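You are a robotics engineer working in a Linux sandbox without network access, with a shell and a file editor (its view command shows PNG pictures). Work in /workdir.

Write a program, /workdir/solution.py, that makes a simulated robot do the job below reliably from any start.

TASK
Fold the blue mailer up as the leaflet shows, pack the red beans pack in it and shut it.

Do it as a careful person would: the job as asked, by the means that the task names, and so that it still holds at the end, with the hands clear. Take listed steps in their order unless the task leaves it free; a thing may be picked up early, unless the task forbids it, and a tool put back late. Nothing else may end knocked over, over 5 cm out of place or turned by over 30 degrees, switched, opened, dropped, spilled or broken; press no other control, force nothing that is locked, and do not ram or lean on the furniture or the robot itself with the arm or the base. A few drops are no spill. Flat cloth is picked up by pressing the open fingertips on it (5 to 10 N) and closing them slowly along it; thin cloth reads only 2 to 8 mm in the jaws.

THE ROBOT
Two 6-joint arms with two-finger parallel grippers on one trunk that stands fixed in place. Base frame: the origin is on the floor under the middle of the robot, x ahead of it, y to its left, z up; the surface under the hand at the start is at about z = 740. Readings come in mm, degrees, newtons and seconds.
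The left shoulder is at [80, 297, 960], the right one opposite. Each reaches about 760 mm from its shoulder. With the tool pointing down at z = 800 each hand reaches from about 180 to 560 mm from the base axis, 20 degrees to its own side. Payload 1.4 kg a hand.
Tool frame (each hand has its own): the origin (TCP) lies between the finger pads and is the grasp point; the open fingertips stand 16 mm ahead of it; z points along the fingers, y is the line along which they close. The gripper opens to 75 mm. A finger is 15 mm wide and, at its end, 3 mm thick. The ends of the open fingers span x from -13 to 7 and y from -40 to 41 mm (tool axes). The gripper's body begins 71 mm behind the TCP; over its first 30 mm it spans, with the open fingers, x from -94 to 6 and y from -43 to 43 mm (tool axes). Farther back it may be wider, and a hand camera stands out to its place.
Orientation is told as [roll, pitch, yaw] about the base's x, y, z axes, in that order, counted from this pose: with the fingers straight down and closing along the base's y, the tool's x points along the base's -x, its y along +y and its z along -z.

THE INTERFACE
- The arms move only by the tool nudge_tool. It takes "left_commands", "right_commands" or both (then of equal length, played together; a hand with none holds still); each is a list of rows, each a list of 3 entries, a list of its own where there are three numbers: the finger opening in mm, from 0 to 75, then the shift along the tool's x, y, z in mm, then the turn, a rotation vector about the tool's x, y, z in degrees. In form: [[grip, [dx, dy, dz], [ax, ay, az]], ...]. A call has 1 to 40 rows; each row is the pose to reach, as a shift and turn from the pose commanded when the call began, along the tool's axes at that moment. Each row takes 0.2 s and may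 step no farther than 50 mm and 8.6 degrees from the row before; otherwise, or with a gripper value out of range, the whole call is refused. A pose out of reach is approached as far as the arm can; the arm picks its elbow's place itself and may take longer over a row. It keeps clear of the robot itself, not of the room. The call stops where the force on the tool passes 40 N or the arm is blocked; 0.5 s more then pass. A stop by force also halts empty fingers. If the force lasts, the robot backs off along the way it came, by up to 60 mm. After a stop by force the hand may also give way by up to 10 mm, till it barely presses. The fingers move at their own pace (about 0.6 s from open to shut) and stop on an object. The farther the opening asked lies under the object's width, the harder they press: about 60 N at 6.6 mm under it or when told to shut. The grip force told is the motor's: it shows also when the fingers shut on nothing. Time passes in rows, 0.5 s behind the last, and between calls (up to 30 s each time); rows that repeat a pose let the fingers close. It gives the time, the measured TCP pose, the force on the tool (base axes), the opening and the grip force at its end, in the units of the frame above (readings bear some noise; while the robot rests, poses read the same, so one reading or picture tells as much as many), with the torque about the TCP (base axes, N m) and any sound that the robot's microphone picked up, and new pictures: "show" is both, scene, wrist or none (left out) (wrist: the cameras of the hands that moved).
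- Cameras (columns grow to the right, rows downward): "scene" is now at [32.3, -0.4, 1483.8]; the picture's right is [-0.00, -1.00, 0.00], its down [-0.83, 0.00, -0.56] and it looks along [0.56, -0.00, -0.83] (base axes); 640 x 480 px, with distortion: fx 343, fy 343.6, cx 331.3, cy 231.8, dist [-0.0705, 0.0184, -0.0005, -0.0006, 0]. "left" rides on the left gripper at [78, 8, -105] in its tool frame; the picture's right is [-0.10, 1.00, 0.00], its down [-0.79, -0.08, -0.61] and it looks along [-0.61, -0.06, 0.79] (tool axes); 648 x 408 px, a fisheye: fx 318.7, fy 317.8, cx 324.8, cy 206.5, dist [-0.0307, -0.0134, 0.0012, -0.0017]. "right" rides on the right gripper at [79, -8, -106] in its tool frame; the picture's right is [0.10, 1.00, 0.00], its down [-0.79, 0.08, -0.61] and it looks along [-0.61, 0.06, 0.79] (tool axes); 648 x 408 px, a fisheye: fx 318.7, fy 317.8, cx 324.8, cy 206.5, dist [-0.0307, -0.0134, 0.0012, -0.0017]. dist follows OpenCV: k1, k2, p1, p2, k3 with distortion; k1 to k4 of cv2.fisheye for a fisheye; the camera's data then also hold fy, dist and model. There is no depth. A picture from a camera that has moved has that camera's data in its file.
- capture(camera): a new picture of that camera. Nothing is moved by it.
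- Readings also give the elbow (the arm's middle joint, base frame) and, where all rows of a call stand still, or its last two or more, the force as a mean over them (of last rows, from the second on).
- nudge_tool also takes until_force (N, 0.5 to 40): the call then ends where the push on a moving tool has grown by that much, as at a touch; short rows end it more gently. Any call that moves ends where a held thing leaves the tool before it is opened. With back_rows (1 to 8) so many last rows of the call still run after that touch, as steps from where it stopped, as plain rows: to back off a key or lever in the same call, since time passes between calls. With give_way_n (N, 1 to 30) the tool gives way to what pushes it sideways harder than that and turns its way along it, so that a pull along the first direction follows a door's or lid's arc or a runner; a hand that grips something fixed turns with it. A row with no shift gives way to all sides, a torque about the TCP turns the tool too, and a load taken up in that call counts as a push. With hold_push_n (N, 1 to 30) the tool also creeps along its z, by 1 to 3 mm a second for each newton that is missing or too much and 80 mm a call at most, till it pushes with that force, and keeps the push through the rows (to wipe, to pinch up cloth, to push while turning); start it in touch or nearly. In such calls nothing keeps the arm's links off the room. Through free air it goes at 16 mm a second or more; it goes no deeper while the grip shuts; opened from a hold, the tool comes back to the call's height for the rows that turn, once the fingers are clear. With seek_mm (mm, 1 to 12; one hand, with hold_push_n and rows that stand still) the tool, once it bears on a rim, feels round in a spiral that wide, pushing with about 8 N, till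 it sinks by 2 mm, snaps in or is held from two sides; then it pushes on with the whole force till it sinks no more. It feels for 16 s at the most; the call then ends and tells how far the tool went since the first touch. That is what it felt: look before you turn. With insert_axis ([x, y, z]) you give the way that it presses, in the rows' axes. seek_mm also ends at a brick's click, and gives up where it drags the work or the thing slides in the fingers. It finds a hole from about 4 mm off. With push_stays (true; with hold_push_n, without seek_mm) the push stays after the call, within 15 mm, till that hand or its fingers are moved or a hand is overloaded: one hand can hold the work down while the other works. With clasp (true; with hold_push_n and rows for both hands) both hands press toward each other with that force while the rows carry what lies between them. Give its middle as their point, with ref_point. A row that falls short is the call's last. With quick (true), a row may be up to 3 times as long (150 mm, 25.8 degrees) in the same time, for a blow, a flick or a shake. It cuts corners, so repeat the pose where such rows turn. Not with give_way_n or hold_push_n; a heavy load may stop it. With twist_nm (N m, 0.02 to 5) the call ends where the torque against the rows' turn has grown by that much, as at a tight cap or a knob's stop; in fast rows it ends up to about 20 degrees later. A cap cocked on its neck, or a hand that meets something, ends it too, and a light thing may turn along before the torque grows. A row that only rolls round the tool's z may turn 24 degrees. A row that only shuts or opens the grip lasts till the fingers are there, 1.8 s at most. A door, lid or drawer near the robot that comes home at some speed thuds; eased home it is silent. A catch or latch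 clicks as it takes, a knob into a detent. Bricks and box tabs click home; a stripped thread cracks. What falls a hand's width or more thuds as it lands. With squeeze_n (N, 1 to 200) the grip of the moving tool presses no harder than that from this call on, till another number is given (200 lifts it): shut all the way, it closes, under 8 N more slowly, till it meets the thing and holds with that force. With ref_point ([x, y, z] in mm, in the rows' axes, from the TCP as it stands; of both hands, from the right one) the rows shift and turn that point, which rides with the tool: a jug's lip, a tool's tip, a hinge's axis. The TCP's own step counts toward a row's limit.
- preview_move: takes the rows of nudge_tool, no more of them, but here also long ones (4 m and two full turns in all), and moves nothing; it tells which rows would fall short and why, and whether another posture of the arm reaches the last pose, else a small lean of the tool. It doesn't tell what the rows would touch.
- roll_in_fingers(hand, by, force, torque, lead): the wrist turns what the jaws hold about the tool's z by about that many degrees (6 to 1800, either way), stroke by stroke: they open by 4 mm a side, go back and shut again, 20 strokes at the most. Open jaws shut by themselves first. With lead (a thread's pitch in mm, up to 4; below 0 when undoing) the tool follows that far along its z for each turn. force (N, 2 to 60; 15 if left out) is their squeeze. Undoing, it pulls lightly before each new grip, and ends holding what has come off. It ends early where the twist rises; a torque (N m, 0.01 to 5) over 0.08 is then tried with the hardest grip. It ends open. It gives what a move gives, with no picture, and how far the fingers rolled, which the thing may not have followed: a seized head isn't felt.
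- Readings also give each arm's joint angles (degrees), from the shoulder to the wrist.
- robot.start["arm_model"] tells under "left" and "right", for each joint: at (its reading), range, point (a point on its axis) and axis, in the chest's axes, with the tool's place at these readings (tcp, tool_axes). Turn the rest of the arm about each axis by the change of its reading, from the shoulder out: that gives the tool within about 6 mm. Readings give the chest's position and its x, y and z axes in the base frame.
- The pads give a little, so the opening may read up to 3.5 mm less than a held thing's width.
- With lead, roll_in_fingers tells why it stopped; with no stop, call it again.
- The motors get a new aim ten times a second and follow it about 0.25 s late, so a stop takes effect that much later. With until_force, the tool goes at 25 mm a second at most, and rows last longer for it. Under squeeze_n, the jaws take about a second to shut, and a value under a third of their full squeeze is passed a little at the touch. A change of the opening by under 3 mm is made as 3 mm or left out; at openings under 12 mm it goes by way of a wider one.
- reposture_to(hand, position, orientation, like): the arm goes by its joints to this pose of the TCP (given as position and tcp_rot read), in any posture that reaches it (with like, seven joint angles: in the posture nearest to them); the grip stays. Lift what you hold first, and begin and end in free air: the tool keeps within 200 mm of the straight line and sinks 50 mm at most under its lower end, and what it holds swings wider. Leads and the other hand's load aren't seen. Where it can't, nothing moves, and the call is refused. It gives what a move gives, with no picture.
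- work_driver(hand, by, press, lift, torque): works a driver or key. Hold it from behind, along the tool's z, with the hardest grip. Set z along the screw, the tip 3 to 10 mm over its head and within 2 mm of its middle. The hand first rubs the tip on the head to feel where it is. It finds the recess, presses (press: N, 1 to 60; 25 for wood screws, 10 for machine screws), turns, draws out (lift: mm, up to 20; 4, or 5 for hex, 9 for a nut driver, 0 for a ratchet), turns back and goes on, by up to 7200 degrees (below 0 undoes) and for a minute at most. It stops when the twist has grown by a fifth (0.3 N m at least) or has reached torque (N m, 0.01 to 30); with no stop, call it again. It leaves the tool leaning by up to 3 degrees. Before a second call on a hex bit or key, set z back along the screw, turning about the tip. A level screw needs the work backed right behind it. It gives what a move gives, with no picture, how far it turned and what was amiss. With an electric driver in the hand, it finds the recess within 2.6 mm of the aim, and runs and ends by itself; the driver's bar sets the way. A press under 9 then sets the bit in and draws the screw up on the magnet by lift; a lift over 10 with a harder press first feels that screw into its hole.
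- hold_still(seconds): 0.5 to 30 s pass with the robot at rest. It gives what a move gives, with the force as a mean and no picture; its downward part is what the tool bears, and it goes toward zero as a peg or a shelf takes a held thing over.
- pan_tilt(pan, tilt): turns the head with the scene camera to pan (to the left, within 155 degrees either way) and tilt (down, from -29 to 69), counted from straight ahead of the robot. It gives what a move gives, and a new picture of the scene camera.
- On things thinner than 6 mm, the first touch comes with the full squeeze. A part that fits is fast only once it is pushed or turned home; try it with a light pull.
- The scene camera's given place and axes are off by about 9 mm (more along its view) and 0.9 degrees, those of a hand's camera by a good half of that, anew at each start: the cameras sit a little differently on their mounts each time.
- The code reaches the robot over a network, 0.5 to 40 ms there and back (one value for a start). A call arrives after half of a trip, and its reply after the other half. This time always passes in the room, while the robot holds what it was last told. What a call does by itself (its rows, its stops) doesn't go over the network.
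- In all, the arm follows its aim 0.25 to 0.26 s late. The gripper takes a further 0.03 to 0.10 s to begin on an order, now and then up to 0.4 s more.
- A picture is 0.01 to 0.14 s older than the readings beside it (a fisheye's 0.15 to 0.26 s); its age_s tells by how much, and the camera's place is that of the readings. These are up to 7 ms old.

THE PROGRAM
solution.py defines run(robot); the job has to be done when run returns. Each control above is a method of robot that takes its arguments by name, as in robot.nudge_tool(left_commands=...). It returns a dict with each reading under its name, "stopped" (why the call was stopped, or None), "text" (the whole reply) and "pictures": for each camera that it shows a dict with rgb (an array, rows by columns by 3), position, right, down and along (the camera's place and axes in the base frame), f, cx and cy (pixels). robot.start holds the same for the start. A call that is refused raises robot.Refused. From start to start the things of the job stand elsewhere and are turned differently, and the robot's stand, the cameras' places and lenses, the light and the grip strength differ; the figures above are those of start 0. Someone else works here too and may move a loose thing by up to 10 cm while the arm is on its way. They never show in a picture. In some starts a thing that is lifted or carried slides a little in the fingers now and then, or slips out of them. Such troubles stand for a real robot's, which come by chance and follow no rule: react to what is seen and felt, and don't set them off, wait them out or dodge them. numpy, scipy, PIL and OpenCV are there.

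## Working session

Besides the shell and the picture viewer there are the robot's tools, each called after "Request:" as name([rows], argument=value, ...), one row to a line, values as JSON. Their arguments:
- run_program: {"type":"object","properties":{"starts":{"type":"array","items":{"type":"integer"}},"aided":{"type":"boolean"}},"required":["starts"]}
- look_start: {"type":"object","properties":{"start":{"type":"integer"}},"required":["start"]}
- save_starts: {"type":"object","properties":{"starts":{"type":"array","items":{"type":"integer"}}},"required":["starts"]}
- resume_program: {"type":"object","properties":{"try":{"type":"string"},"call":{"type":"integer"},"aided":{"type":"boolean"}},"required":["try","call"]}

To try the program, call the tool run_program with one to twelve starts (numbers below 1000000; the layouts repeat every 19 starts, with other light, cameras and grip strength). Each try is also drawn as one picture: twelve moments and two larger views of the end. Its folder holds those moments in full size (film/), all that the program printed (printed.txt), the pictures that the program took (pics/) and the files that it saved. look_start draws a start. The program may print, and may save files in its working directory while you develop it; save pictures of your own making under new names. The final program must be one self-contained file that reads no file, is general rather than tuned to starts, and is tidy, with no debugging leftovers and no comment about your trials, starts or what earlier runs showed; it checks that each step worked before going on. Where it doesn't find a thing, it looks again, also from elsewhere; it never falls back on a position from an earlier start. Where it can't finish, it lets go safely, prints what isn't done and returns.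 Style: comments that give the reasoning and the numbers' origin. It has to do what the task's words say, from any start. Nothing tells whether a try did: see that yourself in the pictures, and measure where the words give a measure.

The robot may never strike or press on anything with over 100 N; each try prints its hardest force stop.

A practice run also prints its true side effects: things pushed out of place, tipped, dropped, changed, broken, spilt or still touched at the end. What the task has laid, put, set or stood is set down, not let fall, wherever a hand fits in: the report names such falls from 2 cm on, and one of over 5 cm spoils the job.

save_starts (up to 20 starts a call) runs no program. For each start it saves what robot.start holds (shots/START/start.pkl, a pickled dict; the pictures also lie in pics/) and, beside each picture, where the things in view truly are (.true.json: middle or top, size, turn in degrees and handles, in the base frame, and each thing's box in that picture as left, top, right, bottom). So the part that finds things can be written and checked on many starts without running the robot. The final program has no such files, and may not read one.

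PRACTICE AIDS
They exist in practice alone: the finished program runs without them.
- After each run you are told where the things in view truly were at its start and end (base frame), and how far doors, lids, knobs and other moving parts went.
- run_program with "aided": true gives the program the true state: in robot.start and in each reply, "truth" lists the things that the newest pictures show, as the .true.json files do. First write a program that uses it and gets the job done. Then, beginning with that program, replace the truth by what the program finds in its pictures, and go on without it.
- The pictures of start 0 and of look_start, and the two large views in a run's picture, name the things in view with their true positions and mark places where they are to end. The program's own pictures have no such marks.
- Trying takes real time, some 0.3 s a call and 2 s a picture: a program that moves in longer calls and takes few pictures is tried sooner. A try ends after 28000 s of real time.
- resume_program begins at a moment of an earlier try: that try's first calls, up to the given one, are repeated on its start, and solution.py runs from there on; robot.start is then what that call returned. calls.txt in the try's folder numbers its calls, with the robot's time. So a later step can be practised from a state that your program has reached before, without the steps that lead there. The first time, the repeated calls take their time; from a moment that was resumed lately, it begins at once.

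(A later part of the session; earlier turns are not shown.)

```bash
cd /workdir/dev; cat src/p6_walls.py; cat mk2.py; cat x0.py; cat sm.sh tr.sh; ls; cat hooks*.py 2>/dev/null
```

```text
# --------------------------------------------------------------------------------------------- the front and back walls
# A crease first resists with about 2 N m a metre, breaks at 15 to 20 degrees and then springs back to about 0.6 of
# the angle that it was held at. So every fold that is to stand upright is first bent to about 150 degrees and held.

FRONT, BACK = -1, 1


def by_wall(side, angle, up, y, out):
    """A point by the front or back wall at an angle: up along it from its crease, and out from it."""
    c, s = cs(angle)
    return np.array([side * (WALL_X + up * c + out * s), y, MID + up * s - out * c])


def wall_force(side, angle, newtons):
    c, s = cs(angle)
    return newtons * np.array([-side * s, 0, c])


def on_flap(x, crease, angle, reach, z=.5):
    """A point of a side flap that is turned by an angle about a crease at (y, z) = (crease, z)."""
    c, s = cs(angle)
    return np.array([x, crease + reach * c, z + reach * s])


def flap_force(angle, along, across):
    """A force on such a flap: along it toward the crease, and across it in the way that it turns."""
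    c, s = cs(angle)
    return np.array([0, -along * c - across * s, across * c - along * s])


def slant(angle):
    """The direction that leans outward from upright by an angle."""
    return np.array([0, *cs(angle)[::-1]])


def pinch(job, hand, squeeze):
    """Shut the fingers on a panel, and make sure that it is between them."""
    width = job.arms.jaws(hand, 0, squeeze)
    if not 1 < width < CARD + 3:
        raise Trouble('the fingers missed the card')


def settle(job, hand, most):
    """Push harder or less till the fingertips are at their waypoint."""
    for _ in range(4):
        pose, opening, force = job.arms.way(hand)
        lag = job.arms.lag(hand) @ unit(force)
        if abs(lag) < 1.5:
            return
        job.move({hand: [(pose, opening, unit(force) * np.clip(np.linalg.norm(force) + .4 * lag, .3, most))]}, rest=1)


def follow(job, hand, ways, most=20):
    """Go from waypoint to waypoint, and aim beyond them by as much as the fingertips stay behind, up to a limit."""
    beyond = np.zeros(3)
    for pose, opening, force in ways:
        for _ in range(3):
            job.move({hand: [(T(p=beyond) @ pose, opening, force)]}, step=20, rest=1)
            lag = job.arms.lag(hand) - beyond
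            beyond += .7 * lag
            beyond /= max(np.linalg.norm(beyond) / most, 1)
            if np.linalg.norm(lag) < 4:
                break


def curl(job, hand):
    """Break the last crease of a flat side flap. One fingertip presses against the cut edge and takes it up by
    friction, while the other bears on the card by that crease; else the one 7 mm behind it may yield instead.
    The tips lean so that their lower corners lead, or they would ride over the edge."""
    def way(angle, tilt, force=NO_FORCE, out=0, z=.5):
        return job.at(hand, (0, END_Y + out, z), 8, (7, tilt), 56, 1, force, about_crease('+y', INNER_Y - 1, angle))

    holder = OTHER[hand]
    job.move({holder: job.hold(holder, (0, 85, 5), 0, (0, 30), newtons=25, above=70),
              hand: [way(0, 11, out=8, z=90), way(0, 11, out=8, z=30)]})
    job.move({hand: [way(0, 11, out=7, z=8), way(0, 11, (0, 0, -1), 6)]
              + [way(0, 11, force) for force in ((0, -1, -3), (0, -6, -5), (0, -8, -3))]}, step=8)
    job.move({hand: [way(a, 2, flap_force(a, 8, -3)) for a in (0, 4, 8, 14, 20, 27, 34, 40)]}, step=8, rest=4)
    job.move({hand: [way(32, 5, flap_force(32, 5, -1)), way(22, 10, out=3), way(15, 15, out=12), way(5, 15, out=14, z=70)]})


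def tilt_floor(job):
    """No finger gets under the front wall as it lies. So stand the end of the left flap up as a handle, and turn the
    floor up by it while the back wall is held down; the crease then keeps the front edge off the table."""
    def pusher(angle):
        lean = lerp(angle, (50, 90), (15, 0))
        p = on_flap(0, 164 + angle / 64, angle, 64.5, MID) - lerp(angle, (25, 90), (15, 26)) * slant(lean)
        return job.at('left', p, 0, (lerp(angle, (25, 90), (4, -18)), lean), lerp(angle, (60, 90), (40, 24)), 1,
                      flap_force(angle, lerp(angle, (25, 50, 90), (1.5, 2.5, 0)), lerp(angle, (25, 50), (0, 1.5))))

    def handle(angle, effort=1.):
        force = effort * min(angle / 15, 1) * tilted(angle)[:3, :3] @ (1, 0, 2)
        return job.at('left', (0, 164, 40), 0, (-18, 0), force=force, on=tilted(angle))

    job.move({'left': [job.at('left', (0, 240, z), 0, (4, 15), 40, 1) for z in (90, 30)],
              'right': job.hold('right', (72, 25, 5), 70, (10, 35), newtons=25, above=60)})
    job.move({'left': [job.at('left', (0, 233, 7), 0, (4, 15), 40, 1), *map(pusher, range(20, 91, 7)),
                       opened(handle(0), 24)]})
    pinch(job, 'left', 35)
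    job.move({'left': [handle(a) for a in (5, 10, 15, 22, 29, 35)]}, rest=3)
    job.move({'left': [handle(25, .5), handle(17, 0)]})
    job.arms.jaws('left', 50)
    job.move({'left': [raised(job.arms.way('left'), 45)]})


def on_front(job, floor, angle, opening=0, down=0, up=34, y=33):
    """The left hand's fingers about the front wall, with the floor tilted by an angle."""
    panel = panel_frames({'floor': floor, 'front': angle})['front']
    return job.at('left', NO_FORCE, 90, (0, 38), opening, force=(0, 0, -down),
                  on=panel @ T(ry(-90), (-WALL_X - up, y, MID)))


def fold_front(job):
    """Get a finger under the lifted front edge, raise it till the wall can be pinched, and fold it over while the
    floor is laid down again."""
    def under_edge(angle, along=0, across=0, out=0):
        (c, s), lean, length = cs(angle), lerp(angle, (10, 22, 65), (-1, -9, -25)), WALL_X + 116.7
        p = (WALL_X - (length + out) * c, 33, .5 + length * s) - lerp(angle, (15, 65), (15, 28)) * ry(lean)[:, 2]
        return job.at('left', NO_FORCE, 90, (0, lerp(angle, (0, 55), (5, 38))), lerp(angle, (22, 51), (72, 40)), -1,
                      (along * c + across * s, 0, across * c - along * s), T(ry(lean), p))

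    job.move({'left': [job.at('left', (-70, 150, 135), 45, (-5, 10), 72), raised(under_edge(10, out=10), 85),
                       under_edge(10, out=10)]})
    job.move({'left': [under_edge(a, lerp(a, (12, 22, 40, 65), (0, 3.5, 2, 0)), lerp(a, (15, 30), (0, 2)))
                       for a in (10, 16, 22, 30, 37, 44, 51, 58, 65)]})
    job.move({'left': [on_front(job, 65, 0)]}, squeeze_n=45)
    pinch(job, 'left', 45)
    job.move({'right': job.lift_off('right', 70) + job.home('right')})
    # It is drawn back meanwhile, so that the lid rises clear of whatever stands behind it.
    job.move({'left': [(T(p=(-15, 0, 0)) @ pose, 0, force) for pose, _, force in
                       (on_front(job, floor, angle, 0, min(angle / 10, 3)) for floor, angle in
                        ((62, 3), (58, 10), (50, 22), (40, 35), (30, 50), (20, 65), (12, 77), (7, 83), (4, 86),
                         (2, 88), (0, 90)))]})
    job.move({'left': [on_front(job, 0, angle, 0, 6) for angle in (100, 110, 120, 130)]})
    job.move({'left': [on_front(job, 0, angle, 0, 6) for angle in (115, 100, 87, 75)]})


def back_pusher(job, angle, effort=1.):
    """The right hand behind the lid. It slides toward the wall as that goes over, or the lid's crease would yield."""
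    p = by_wall(BACK, angle, lerp(angle, (95, 125, 145), (190, 130, 84)), 55, lerp(angle, (40, 90, 130), (20, 10, 4)))
    return job.at('right', p, 0, (lerp(angle, (60, 120), (-25, 0)), lerp(angle, (80, 130), (62, 45))),
                  force=wall_force(BACK, angle, effort * lerp(angle, (22, 35, 100, 130, 150), (0, 1.2, 1.2, 2, 3.5))))


def front_pusher(job, angle, effort=1.):
    return job.at('right', by_wall(FRONT, angle, 50, 45, lerp(angle, (60, 90, 150), (9, 4, 2.5))), 90,
                  (lerp(angle, (55, 90), (-6, -14)), 12),
                  force=wall_force(FRONT, angle, effort * lerp(angle, (65, 95, 135, 150), (0, 3, 3.5, 5.5))))


def behind_lid(job, angle):
    """The right hand goes under the lid, which stands off the table by this angle while the floor is held down."""
    def way(y, lean, z=0):
        p = by_wall(BACK, angle, lerp(angle, (22, 60), (180, 190)), y, lerp(angle, (10, 22), (17, 30))) + (0, 0, z)
        return job.at('right', p, 0, (lerp(angle, (60, 120), (-25, 0)), lean))

    job.move({'right': [way(195, 50, lerp(angle, (22, 60), (70, 0))), way(115, 62), way(55, 62),
                        back_pusher(job, angle + 2)]})


def release_front(job):
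    job.move({'left': [on_front(job, 0, 75)]})
    job.arms.jaws('left', 36)
    job.move({'left': [on_front(job, 0, 75, 36, up=90), job.at('left', (-30, 130, 100), 45, (0, 30), 10)]})


def hold_flap(job):
    job.move({'left': job.hold('left', (15, 152, 5), 0, (0, 30), newtons=25, above=70)})


def overbend_back(job):
    job.move({'right': [back_pusher(job, angle) for angle in (*range(25, 136, 10), 143, 150)
                        if angle > job.fold['back']]})
    settle(job, 'right', 8)
    job.arms.wait(11)  # the crease creeps for about so long
    job.move({'right': [back_pusher(job, angle, lerp(angle, (90, 150), (0, 1))) for angle in range(140, 69, -11)]
              + [job.at('right', (110, 170, 190), 0, (-20, 55)), job.at('right', (-20, 215, 170), 45, (-10, 25))]})


def overbend_front(job):
    job.move({'right': [job.at('right', (-85, 110, 120), 90, (-6, 12)), raised(front_pusher(job, 55), 45),
                        front_pusher(job, 55)]})
    job.move({'right': [front_pusher(job, angle) for angle in (68, 80, 92, 104, 116, 128, 138, 148)]})
    settle(job, 'right', 10)
    job.arms.wait(11)
    job.move({'right': [front_pusher(job, angle, lerp(angle, (90, 150), (0, 1))) for angle in range(135, 69, -13)]
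              + [raised(front_pusher(job, 70, 0), 45), job.at('right', (-70, 130, 130), 70, (-14, 12))]})


def shift(job, target):
    """Draw the mailer to a place by its front wall. The fingers stay above the pack, if that is in."""
    def way(opening=0, down=0, up=44):
        return on_front(job, job.fold['floor'], job.fold['front'], opening, down, up, 20)

    job.move({'left': [way(32, up=100), way(32)]})
    pinch(job, 'left', 35)
    job.frame = target
    follow(job, 'left', [way(down=1)] * 2, 12)
    job.move({'left': [way(down=1)]})
    job.arms.jaws('left', 32)
    job.move({'left': [way(32, up=100)]})


import sys, pickle, glob
# mk2.py exp.py [run call]
res = None
if len(sys.argv) > 2:
    L = pickle.load(open(glob.glob('/workdir/runs/%03d_start%s/log.pkl' % (int(sys.argv[2].split('_')[0]), sys.argv[2].split('_')[1]))[0], 'rb')); d = [x for x in L if x['n'] == int(sys.argv[3])][-1]
    res = pickle.dumps((d['n'], d['state']))
src = ''.join(open(f).read() for f in sorted(glob.glob('/workdir/dev/src/p[0-9]*.py')))
if sys.argv[1] != 'final': src += '_run = globals().get("run")\n' + open('/workdir/dev/hooks.py').read() + open('/workdir/dev/' + sys.argv[1]).read() + '\nRESUME = %r\n' % res
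compile(src, 's', 'exec'); open('/workdir/solution.py', 'w').write(src)
#!/bin/sh
# sm.sh run : one line per start with mishaps, retries, and bad looks
for d in /workdir/runs/$(printf %03d $1)_start*; do echo "## ${d##*start} $(grep -v '^real' $d/printed.txt | tail -1 | cut -c1-90)"; python3 - $d <<'P'
import sys,re
step='prepare';n=0;last=''
for l in open(sys.argv[1]+'/trace.txt'):
    l=re.sub(' +',' ',l.strip())
    if l.startswith('=='): step=l[3:];n=0
    elif l.startswith('MISHAP'): print('  ',step,'|',last.split(' |')[0][:90],'|',l[7:110])
    elif l.startswith('LOOK'):
        n+=1; d=float(re.search(r'doubt (\S+)',l)[1]); off=re.search(r'off \[(.*?)\]',l); off=[abs(float(x)) for x in off[1].split()] if off else [0,0,0]
        bad=[m for m in re.findall(r'(\w+)=(-?\d+)\(true (-?\d+)\)',l) if abs(int(m[1])-int(m[2]))>(13 if m[0] in('li','ri','lt','rt') else 8)]
        if d>.22 or max(off[:2])>4.5 or off[2]>2 or bad or n>(2 if 'walls' in step or 'left ears' in step else 1): print('  ',step,n,l[5:170])
    else: last=l
P
done
#!/bin/sh
# tr.sh run start from-pattern [to-pattern]
sed -n "/$3/,/${4:-NOTHING}/p" /workdir/runs/$(printf %03d $1)_start$2/trace.txt | grep -v "survey\|see_pack\|scan\|go_home\|^LOOK" | sed 's/<[a-z_]*//; s/ g0\.[0-9]//g; s/:[0-9]* / /; s/  */ /g; s/STOP stopped in//' | cut -c1-${W:-150}
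aid.py
all0.png
all1.png
avg.npy
base0.py
bot.py
bot2.py
bot3.py
box.py
c1.txt
c2.txt
cal18.pkl
cal2.py
caldata.pkl
cals.pkl
cals.py
capfit.py
caps.pkl
caps.py
chk.py
chkp.py
chkw.py
clr.py
dry.py
dry2.py
dry3.py
e1.py
e10.py
e11.py
e12.py
e13.py
e14.py
e15.py
e16.py
e17.py
e18.py
e19.py
e2.py
e20.py
e21.py
e22.py
e23.py
e24.py
e25.py
e26.py
e27.py
e28.py
e3.py
e4.py
e5.py
e6.py
e7.py
e8.py
e9.py
ed.py
eopt.py
felt.py
fitlib.py
g.pkl
geo.py
handpic.py
hooks.py
hopt.py
kin.py
lay.py
lays.txt
leaf.png
lg.py
mk.py
mk.sh
mk2.py
mkset.py
new.py
ops.py
ops2.py
ops3.py
ops4.py
ops4_ok.py
opt.py
over.py
p.sh
pics.py
plan.py
poses.py
recal.py
set.pkl
sm.sh
src
src_bak_079
t.py
t1.py
t2.py
t3.py
t4.py
t5.py
t6.py
t7.py
t8.py
t9.py
touch.py
tr.sh
util.py
v.png
vis.py
x0.py
x1.py
x2.py
x3.py
x4.py
# ---- development only
import pickle, time, sys
np.set_printoptions(suppress=True, precision=1, linewidth=200)
LOG, SEEN, TRUTH, T0 = [], {}, {}, time.time()
def things(r): return {t['name'].replace('blue mailer ', ''): t for t in r.get('truth', [])}
SHORT = {'front wall': 'front', 'back wall': 'back', 'lid': 'lid', 'tuck flap': 'tuck'}
for _h in HANDS: SHORT.update({_h + ' front ear': _h + ' front ear', _h + ' back ear': _h + ' back ear', _h + ' lid wing': _h + ' wing', _h + ' outer wall': _h + ' outer', _h + ' wall top': _h + ' top', _h + ' inner wall': _h + ' inner'})
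def true_place(r):
    m = things(r).get('blue mailer')
    if m: SEEN['place'] = np.array([*m['centre'][:2], m['yaw'] + 90.])
    return SEEN.get('place')
def true_fold(r): return {SHORT[k]: v['now'] for k, v in things(r).items() if k in SHORT and 'now' in v}
def changes(r):
    m = things(r).get('blue mailer'); out = ''; true_place(r)
    if m and SEEN.get('M') != (m['centre'], m['yaw'], m['tilt']): SEEN['M'] = (m['centre'], m['yaw'], m['tilt']); out = 'M(%d %d %d)%d t%d ' % (*m['centre'], m['yaw'] + 90, m['tilt'])
    m = things(r).get('red beans pack')
    if m and SEEN.get('P') != (m['centre'], m['yaw'], m['tilt']): SEEN['P'] = (m['centre'], m['yaw'], m['tilt']); out += 'P(%d %d %d)%d t%d ' % (*m['centre'], m['yaw'], m['tilt'])
    for k, v in sorted(true_fold(r).items()):
        TRUTH[k] = v
        if abs(v - SEEN.get(k, 0)) > 1.4: SEEN[k] = v; out += '%s=%d ' % (''.join(w[0] for w in k.split()) if ' ' in k else k, round(v))
    return out
OUT = open('trace.txt', 'w')
def say(*a): print(*a, file=OUT, flush=True)
_call = Arms.call
def _logged(self, name, **kw):
    r = _call(self, name, **kw); f = sys._getframe(1); tags = []
    while f and f.f_code.co_name not in ('run', 'work', 'fold_up', 'pack_beans', 'shut', 'achieve', 'attempt'):
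        if f.f_code.co_name not in ('play', 'move', 'wait', 'capture', 'wrapped'): tags.append('%s:%d' % (f.f_code.co_name, f.f_lineno) if not tags else f.f_code.co_name)
        f = f.f_back
    n = len(LOG) + 1 + FIRST; job = JOB[0]; R = job.frame[:3, :3].T; v = lambda x: '(%s)' % ' '.join('%.0f' % a for a in x)
    hands = ' '.join('%s%s e%s F%s g%.1f' % (h[0], v((inv(job.frame) @ self.tips(h))[:3, 3] * (1, SIDE[h], 1)), v(-R @ self.lag(h) * (1, SIDE[h], 1)), v(R @ r[h + '_ft_force'] * (1, SIDE[h], 1)), r[h + '_opening']) for h in HANDS if h + '_commands' in kw)
    extra = ' '.join(l[:(90 if 'heard' in l else 300)] for l in r['text'].split('\n') if 'short by' in l or 'heard' in l) + (' STOP ' + r['stopped'][:90] if r['stopped'] else '')
    say(n, '%.0f' % r['clock'], '<'.join(tags[:2]), name[:4] if name != 'nudge_tool' else '', hands, '|', changes(r), extra)
    d = {k: x for k, x in r.items() if k not in ('text', 'arm_model', 'pictures')}
    d.update(n=n, tag='<'.join(tags), moved=[h for h in HANDS if h + '_commands' in kw], pictures={c: {**p, 'rgb': cv2.imencode('.png', p['rgb'])[1]} for c, p in r['pictures'].items()}, state=state(job)); LOG.append(d)
    return r
Arms.call = _logged
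def state(job):
    c = job.calibration; cp = lambda d: {k: np.array(x) for k, x in d.items()}
    return pickle.loads(pickle.dumps(dict(job={k: x for k, x in vars(job).items() if k not in ('calibration', 'arms', 'move')}, joints=cp(c.joints), shoulders=cp(c.shoulders), mounts=cp(c.mounts), places=[p.copy() for p in c.places], arm={h: {k: x for k, x in vars(a).items() if k != 'calibration'} for h, a in job.arms.arm.items()})))
JOB, FIRST = [], 0
_init = Job.__init__
def _made(self, robot):
    global FIRST
    _init(self, robot); JOB[:] = [self]
    if RESUME:
        FIRST, s = pickle.loads(RESUME); vars(self).update(s['job']); c = self.calibration; c.joints.update(s['joints']); c.shoulders.update(s['shoulders']); c.mounts.update(s['mounts']); c.places = s['places']
        for h in HANDS: a = self.arms.arm[h]; vars(a).update(s['arm'][h]); a.command = fk(h, a.bent(a.way) + FRICTION * a.direction)
Job.__init__ = _made
def run(robot):
    try: (globals().get('work') or _run)(robot)
    except Trouble as e: print('TROUBLE', e); say('TROUBLE', e); JOB[0].arms.capture('scene')
    finally: pickle.dump(LOG, open('log.pkl', 'wb')); print('real %.0f' % (time.time() - T0))
ab = lambda k: ''.join(w[0] for w in k.split()) if ' ' in k else k
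_doubt, _achieve, _prepare, _let_go, COUNT = doubt, achieve, prepare, let_go, [0]
def doubt(views, frame, fold):
    d = _doubt(views, frame, fold); job = JOB[0]; t = true_place(job.arms.reading); old = job.fold
    off = place_of(inv(getattr(job, 'D', EYE) @ lying(*t)) @ frame) if t is not None else ''
    say('LOOK', place_of(frame), 'off', off, 'doubt %.2f' % d, ' '.join('%s=%.0f' % (ab(k), v) + ('(true %.0f)' % TRUTH.get(k, 0) if TRUTH and abs(v - TRUTH.get(k, 0)) > 4 else '') for k, v in fold.items() if abs(v - old[k]) > 4 or TRUTH and abs(v - TRUTH.get(k, 0)) > 4))
    return d
def achieve(job, aim, *a):
    COUNT[0] += 1
    if COUNT[0] < getattr(job, 'stage', 0): return
    job.stage = COUNT[0]; say('==', aim); _achieve(job, aim, *a)
    if aim == globals().get('LAST'): raise Trouble('end of test')
def prepare(job):
    if RESUME: TRUTH.update(job.fold); job.fold = {**dict.fromkeys(CREASES, 0.), **job.fold}; return
    _prepare(job); t = true_place(job.arms.reading); say('frame', place_of(job.frame), 'true', t, 'sightings', len(job.calibration.sightings))
    if t is not None: job.D = job.frame @ inv(lying(*t))
def let_go(job): say('MISHAP', sys.exc_info()[1]); _let_go(job)
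```

```bash
cd /workdir/dev; cat ed.py; W=210 ./tr.sh 81 24 "== lock the right" | head -80
```

```text
def sub(path, a, b, n=1):
    path = '/workdir/dev/src/' + path if not path.startswith('/') else path
    s = open(path).read(); assert s.count(a) == n, (path, a, s.count(a)); open(path, 'w').write(s.replace(a, b))
P1,P2,P2B,P3,P4,P5,P6,P7,P8,P9='p1_geometry.py p2_vision.py p2b_fit.py p3_pack.py p4_arms.py p5_job.py p6_walls.py p7_sides.py p8_lid.py p9_steps.py'.split()
== lock the right side
163 483 press_down l(-29 53 -2) e(-13 3 -7) F(-0 -0 26) | 
164 488 stand_flap r(-34 157 26) e(-2 -0 -1) F(1 0 1) g50.0 | 
165 492 stand_flap r(-33 126 55) e(-1 -1 0) F(3 3 1) g65.0 | ro=32 
166 493 stand_flap r(-30 155 27) e(1 -1 1) F(-0 1 1) g48.8 | ro=10  row 3 (right hand): the held thing left the tool; the commanded pose is now the
167 495 stand_flap l(-30 53 -3) e(-14 3 -8) F(0 -1 25) r(-31 156 25) e(0 1 -1) F(-1 1 0) g48.8 | 
168 498 stand_flap r(-14 70 70) e(2 1 0) F(-4 5 2) g73.3 | rfe=89 ro=85 
169 500 lock_flap r(20 81 64) e(-0 4 -4) F(0 1 2) g52.4 | 
170 502 lock_flap r(21 85 29) e(1 -1 3) F(-2 3 4) g26.2 | rbe=90 ri=137 ro=90 rt=18 
171 504 lock_flap r(23 90 27) e(3 -1 5) F(1 -1 -0) g18.6 | ri=128 rt=38  row 2 (right hand): the held thing left the tool; the commanded pose is now the
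172 505 lock_flap l(-30 54 -4) e(-14 4 -9) F(0 -1 28) r(22 89 25) e(2 -2 3) F(-2 1 3) g19.0 | M(378 57 741)0 t0 
173 510 withdraw l(-30 191 147) e(-6 1 -8) F(-1 -1 -0) g75.0 | M(377 57 741)0 t0 rt=41 
174 511 lock_flap r(23 91 25) e(3 -3 4) F(1 -3 1) g17.5 | 
175 512 jaws r(23 94 24) e(3 -0 3) F(0 -3 0) g8.2 | M(376 58 742)1 t0 ri=123 rt=56 
176 512 lock_flap r(23 94 24) e(3 -0 3) F(2 -3 -0) g8.2 | 
177 518 lock_flap r(23 94 24) e(3 -0 3) F(0 -1 -0) g18.2 | M(376 54 741)1 t0 rt=44 
178 519 jaws r(22 95 23) e(2 1 2) F(0 -1 -0) g8.2 | M(375 57 742)1 t0 rt=56  row 3 (right hand): the held thing left the tool; the commanded pose is now the
179 520 jaws l(-29 192 149) e(-4 2 -6) F(3 -2 -1) g75.0 r(22 96 23) e(2 1 2) F(1 -1 -1) g8.2 | 
180 521 lock_flap r(22 96 23) e(2 1 2) F(-1 -1 0) g8.2 | 
181 526 lock_flap r(22 95 23) e(2 1 2) F(0 -2 -0) g18.2 | M(375 52 741)1 t0 rt=46 
182 528 jaws r(21 96 23) e(1 1 2) F(-2 1 1) g10.8 | M(375 56 741)1 t0 rt=53  row 3 (right hand): the held thing left the tool; the commanded pose is now the
183 529 jaws l(-28 192 150) e(-3 2 -5) F(-0 -1 -0) g75.0 r(21 96 23) e(1 1 2) F(1 -1 -0) g10.3 | rt=55  row 1 (right hand): the held thing left the tool; the commanded pose is now the
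184 530 jaws l(-27 192 151) e(-2 1 -4) F(-1 -0 -2) g75.0 r(21 96 23) e(1 1 2) F(-1 2 1) g10.1 | ri=122 
185 531 lock_flap r(22 97 16) e(2 2 3) F(-2 1 6) g9.9 | M(375 55 741)1 t0 rt=58 
186 532 lock_flap r(21 98 13) e(1 3 -0) F(-2 1 10) g9.5 | ri=120 rt=60 
187 533 lock_flap r(20 98 12) e(0 3 -1) F(-3 1 13) g9.3 | M(375 55 742)1 t0 
188 534 lock_flap r(19 99 16) e(-1 5 -5) F(-1 0 -2) g9.5 | M(373 52 742)0 t0 
189 536 jaws r(19 98 18) e(-1 4 -3) F(-1 1 -0) g26.4 | M(373 46 742)0 t0 rt=45 
190 538 lock_flap r(-23 162 118) e(-3 2 -2) F(0 -0 1) g31.2 | M(297 -49 799)22 t32 ri=108 ro=87 rt=36 
191 541 withdraw l(-26 192 151) e(-2 2 -4) F(-1 -1 -1) g75.0 r(-25 189 153) e(-0 -1 -2) F(-2 2 -1) g75.0 | M(295 -14 741)37 t0 rbe=88 rfe=86 ri=87 ro=51 rt=31 
192 546 look l(122 169 156) e(1 3 1) F(3 -2 0) g75.0 r(-107 138 154) e(-0 -0 -1) F(2 -0 0) g75.0 | 
193 548 resync repo | 
194 548 resync repo | 
195 550 shift l(-51 -13 117) e(3 -33 71) F(0 3 13) g34.0 | M(269 -119 742)35 t0 back=91 tuck=-2 left hand out of reach, approached as far as the arm can: row 8 (row 8: the arm would meet the robot's body; short
MISHAP a row fell short
196 551 jaws l(-57 -9 110) e(-5 4 -7) F(-0 2 7) g54.9 | lid=1 tuck=-1 left hand out of reach, approached as far as the arm can: row 1 (row 1: the arm would meet the robot's body; short by 8.0 mm and 1.0 degrees
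MISHAP a row fell short
197 552 let_go l(-57 -9 110) e(2 -72 -70) F(1 3 9) g54.9 | left hand out of reach, approached as far as the arm can: row 1 (row 1: the arm would meet the robot's body; short by 8.0 mm and 1.0 degrees)
```

```bash
cd /workdir/dev; W=210 ./tr.sh 81 19 "== lock the left" "== bend the right" | head -80
```

```text
== lock the left side
121 386 press_down r(-28 60 -3) e(-12 10 -8) F(-1 1 26) | 
122 390 stand_flap l(-31 157 27) e(-0 -0 -1) F(0 0 1) g49.4 | 
123 394 stand_flap l(-36 127 53) e(-4 -0 -2) F(3 5 0) g65.3 | lo=30 
124 395 stand_flap l(-33 156 26) e(-1 0 0) F(-3 -0 0) g49.7 | M(377 54 741)0 t0 li=82 lo=11 
125 398 stand_flap l(-16 69 69) e(-0 1 -0) F(-4 3 0) g70.7 | M(378 54 741)0 t0 lo=87 
126 400 lock_flap l(18 79 66) e(-2 2 -2) F(-2 2 3) g52.8 | lo=89 
127 403 lock_flap l(20 85 27) e(0 -1 1) F(-2 2 2) g28.1 | li=136 lo=90 lt=19 
128 404 lock_flap l(21 90 25) e(1 -1 3) F(-2 3 3) g18.2 | li=129 lt=37 
129 405 withdraw r(-19 56 4) e(4 -135 -151) F(0 1 5) | lt=40  row 2 (left hand): the held thing left the tool; the commanded pose is now the 
130 409 withdraw l(21 90 25) e(1 -0 3) F(-3 2 5) g17.4 r(-27 191 152) e(-3 1 -3) F(-0 -0 -1) g74.6 | li=127 lt=42 
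131 410 lock_flap l(22 92 24) e(2 -3 3) F(-1 -2 4) g17.2 | M(378 54 741)-1 t0 
132 412 jaws l(23 93 24) e(3 -1 3) F(-0 0 -1) g8.3 | M(377 52 742)-1 t0 li=123 lt=56  row 3 (left hand): the held thing left the tool; the commanded pose is now the 
133 412 jaws l(23 94 23) e(3 -1 2) F(-1 -0 4) g8.3 r(-26 193 152) e(-2 3 -3) F(-4 1 -1) g74.6 | M(377 52 742)-2 t0 
134 413 lock_flap l(23 94 23) e(3 -1 2) F(-1 -1 3) g8.3 | 
135 419 lock_flap l(22 94 22) e(2 -0 1) F(-0 0 2) g18.2 | M(377 57 741)-1 t0 lt=45 
136 420 jaws l(21 95 21) e(1 1 0) F(0 -0 3) g8.8 | M(376 54 742)-1 t0 lt=56  row 3 (left hand): the held thing left the tool; the commanded pose is now the 
137 421 jaws l(21 95 21) e(1 0 0) F(1 0 2) g8.3 r(-25 192 152) e(-2 2 -3) F(-1 1 -1) g74.6 | M(376 55 742)-1 t0 
138 422 lock_flap l(21 96 20) e(1 1 7) F(-6 2 16) g8.3 | M(376 55 741)-1 t0 
139 423 lock_flap l(21 96 20) e(1 1 7) F(-6 2 19) g8.3 | 
140 425 lock_flap l(21 96 19) e(1 1 6) F(-8 2 23) g8.3 | li=122 lt=58 
141 426 lock_flap l(20 96 19) e(0 1 6) F(-11 2 25) g8.3 | 
142 427 lock_flap l(19 96 17) e(-1 1 4) F(-11 2 27) g8.3 | 
143 429 lock_flap l(18 97 15) e(-2 2 2) F(-10 2 30) g8.3 | 
144 430 lock_flap l(18 97 14) e(-2 2 1) F(-9 1 30) g8.3 | 
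145 431 lock_flap l(17 97 13) e(-3 2 0) F(-12 2 34) g8.3 | M(377 55 741)-1 t0 
146 434 lock_flap l(23 95 22) e(3 0 1) F(-3 1 -0) g8.3 | M(377 54 743)-1 t1 
147 439 lock_flap l(23 95 23) e(3 -0 2) F(1 -1 1) g18.2 | M(377 58 741)-1 t0 lt=49 
148 440 jaws l(22 95 22) e(2 0 1) F(2 -2 -1) g10.4 | M(376 54 742)-1 t0 li=124 lt=54  row 3 (left hand): the held thing left the tool; the commanded pose is now the 
149 442 jaws l(21 95 22) e(1 -0 1) F(2 -0 -1) g9.4 r(-24 192 153) e(-0 2 -2) F(-0 1 -0) g74.6 | li=122 lt=57 
150 443 lock_flap l(22 97 14) e(2 2 1) F(-1 0 4) g9.9 | M(378 57 741)-1 t0 
151 445 lock_flap l(22 97 14) e(2 2 1) F(-1 -1 9) g12.7 | M(377 56 743)-2 t1 li=118 lt=59 
152 446 lock_flap l(16 98 18) e(-4 3 -3) F(0 0 -1) g9.9 | M(372 58 743)-1 t1 li=122 lt=56 
153 448 jaws l(16 98 19) e(-4 3 -2) F(-1 1 -1) g26.0 | M(372 65 742)-1 t0 li=119 lt=44 
154 450 lock_flap l(-21 160 119) e(-1 0 -1) F(-1 -1 -3) g30.2 | M(328 143 806)-6 t20 back=85 li=112 lo=88 lt=39 
155 453 withdraw l(-27 190 154) e(-1 1 -1) F(-1 0 -3) g74.9 r(-24 192 154) e(-0 2 -1) F(-1 -0 0) g74.6 | M(339 127 741)-12 t0 back=82 lbe=87 lfe=87 li=87 lo=52 lt=30 
156 458 look l(-62 161 153) e(-0 -2 -2) F(3 -1 1) g74.9 r(20 210 153) e(-0 1 -2) F(-2 3 -1) g74.6 | 
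157 460 resync repo | 
158 461 resync repo | 
159 463 shift l(-60 20 43) e(-2 0 -1) F(-0 1 2) g32.0 | 
160 466 jaws l(-61 19 42) e(-3 -1 -2) F(-0 -0 0) g2.6 | M(336 127 741)-13 t0 
161 468 follow l(-61 26 42) e(-3 6 -1) F(-3 3 3) g2.6 | M(374 60 741)0 t0 back=77 lid=0 
162 469 follow l(-59 20 43) e(-3 4 -2) F(-2 2 3) g2.6 | M(377 55 741)0 t0 
163 470 follow l(-59 20 43) e(-4 4 -3) F(-2 2 -0) g2.6 | M(377 55 742)0 t0 
164 470 shift l(-58 22 43) e(-0 2 -0) F(3 -3 -2) g2.6 | 
165 472 jaws l(-58 23 43) e(-0 3 -0) F(1 -2 -1) g31.7 | M(376 55 741)-1 t0 
166 473 shift l(-62 20 101) e(1 -0 1) F(0 0 -1) g31.7 | 
167 475 withdraw l(-27 190 155) e(-2 0 -0) F(-0 -0 -1) g74.6 r(-26 191 154) e(-1 1 -1) F(1 -1 0) g74.6 | 
168 481 press_down r(-29 59 -3) e(-13 9 -8) F(-1 1 26) | 
169 484 stand_flap l(-32 168 39) e(-0 11 11) F(-1 9 14) g48.9 | back=80 lbe=69 li=64 lo=33 lt=57 
170 488 stand_flap l(-15 67 71) e(1 -1 1) F(-5 3 1) g73.1 | M(378 52 741)-1 t0 back=82 lbe=89 lfe=89 li=79 lo=86 lt=33 
171 490 lock_flap l(20 79 67) e(-0 2 -1) F(1 1 0) g52.8 | lo=85 
172 492 lock_flap l(18 83 24) e(-2 -3 -2) F(-2 2 1) g28.6 | li=116 lo=89 lt=41 
173 493 lock_flap l(19 88 22) e(-1 -3 -0) F(-1 1 0) g17.7 | li=124 lt=46 
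174 497 withdraw r(-24 191 154) e(-1 1 -1) F(-1 2 -2) g74.9 | M(378 53 741)-1 t0 
175 498 lock_flap l(20 92 21) e(-0 -3 -0) F(0 -2 2) g17.7 | M(378 56 741)-2 t0 
176 500 jaws l(20 94 20) e(-0 -1 -1) F(1 -1 2) g8.3 | M(377 54 742)-2 t0 lt=57 
177 501 lock_flap l(19 94 20) e(-1 -1 -1) F(-0 -0 2) g8.3 | 
178 502 lock_flap l(19 94 20) e(-1 -1 -1) F(1 -2 1) g18.2 | M(377 58 741)-2 t0 li=120 lt=49 
179 503 jaws l(19 95 20) e(-1 -0 -1) F(1 -1 1) g9.6 | M(377 54 741)-2 t0 li=121 lt=57 
180 505 lock_flap l(21 95 14) e(1 1 1) F(-1 1 1) g9.1 | M(378 55 741)-2 t0 li=120 lt=60  row 3 (left hand): the held thing left the tool; the commanded pose is now the 
181 505 lock_flap l(20 96 13) e(0 1 0) F(-1 1 6) g9.1 r(-24 192 154) e(-0 2 -1) F(-2 1 -1) g74.9 | 
182 507 lock_flap l(20 96 13) e(0 1 -0) F(-3 -1 10) g9.1 | M(378 55 742)-2 t0 
183 508 lock_flap l(19 96 13) e(-1 1 -0) F(-1 -1 12) g9.1 | M(377 55 742)-2 t0 
184 509 lock_flap l(19 96 12) e(-1 1 -1) F(-1 -1 16) g9.1 | 
185 511 lock_flap l(19 96 11) e(-1 1 -2) F(-3 -0 19) g9.1 | li=115 lt=65 
186 512 lock_flap l(19 96 10) e(-1 2 -3) F(-4 -3 23) g9.4 | li=105 lt=75 
187 513 lock_flap l(18 97 8) e(-2 2 -5) F(-4 -1 25) g9.4 | li=101 lt=79 
188 514 lock_flap l(16 98 5) e(-4 3 -8) F(-5 -1 26) g9.4 | M(377 56 742)-2 t0 back=87 front=87 li=99 lt=81 heard: click, click
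189 517 lock_flap l(18 98 14) e(-2 3 -3) F(-2 1 -2) g9.4 | M(374 57 743)-2 t1 
190 518 jaws l(18 97 15) e(-2 2 -2) F(1 0 -2) g26.5 | M(374 57 741)-2 t0 
191 520 lock_flap l(-20 160 121) e(0 0 1) F(1 0 -3) g30.4 | 
192 523 withdraw l(-27 190 156) e(0 1 1) F(-1 0 -2) g74.9 r(-23 192 155) e(0 1 -0) F(-1 1 -0) g74.9 | 
193 526 resync repo | 
194 527 resync repo | 
== bend the right flap to a hook
```

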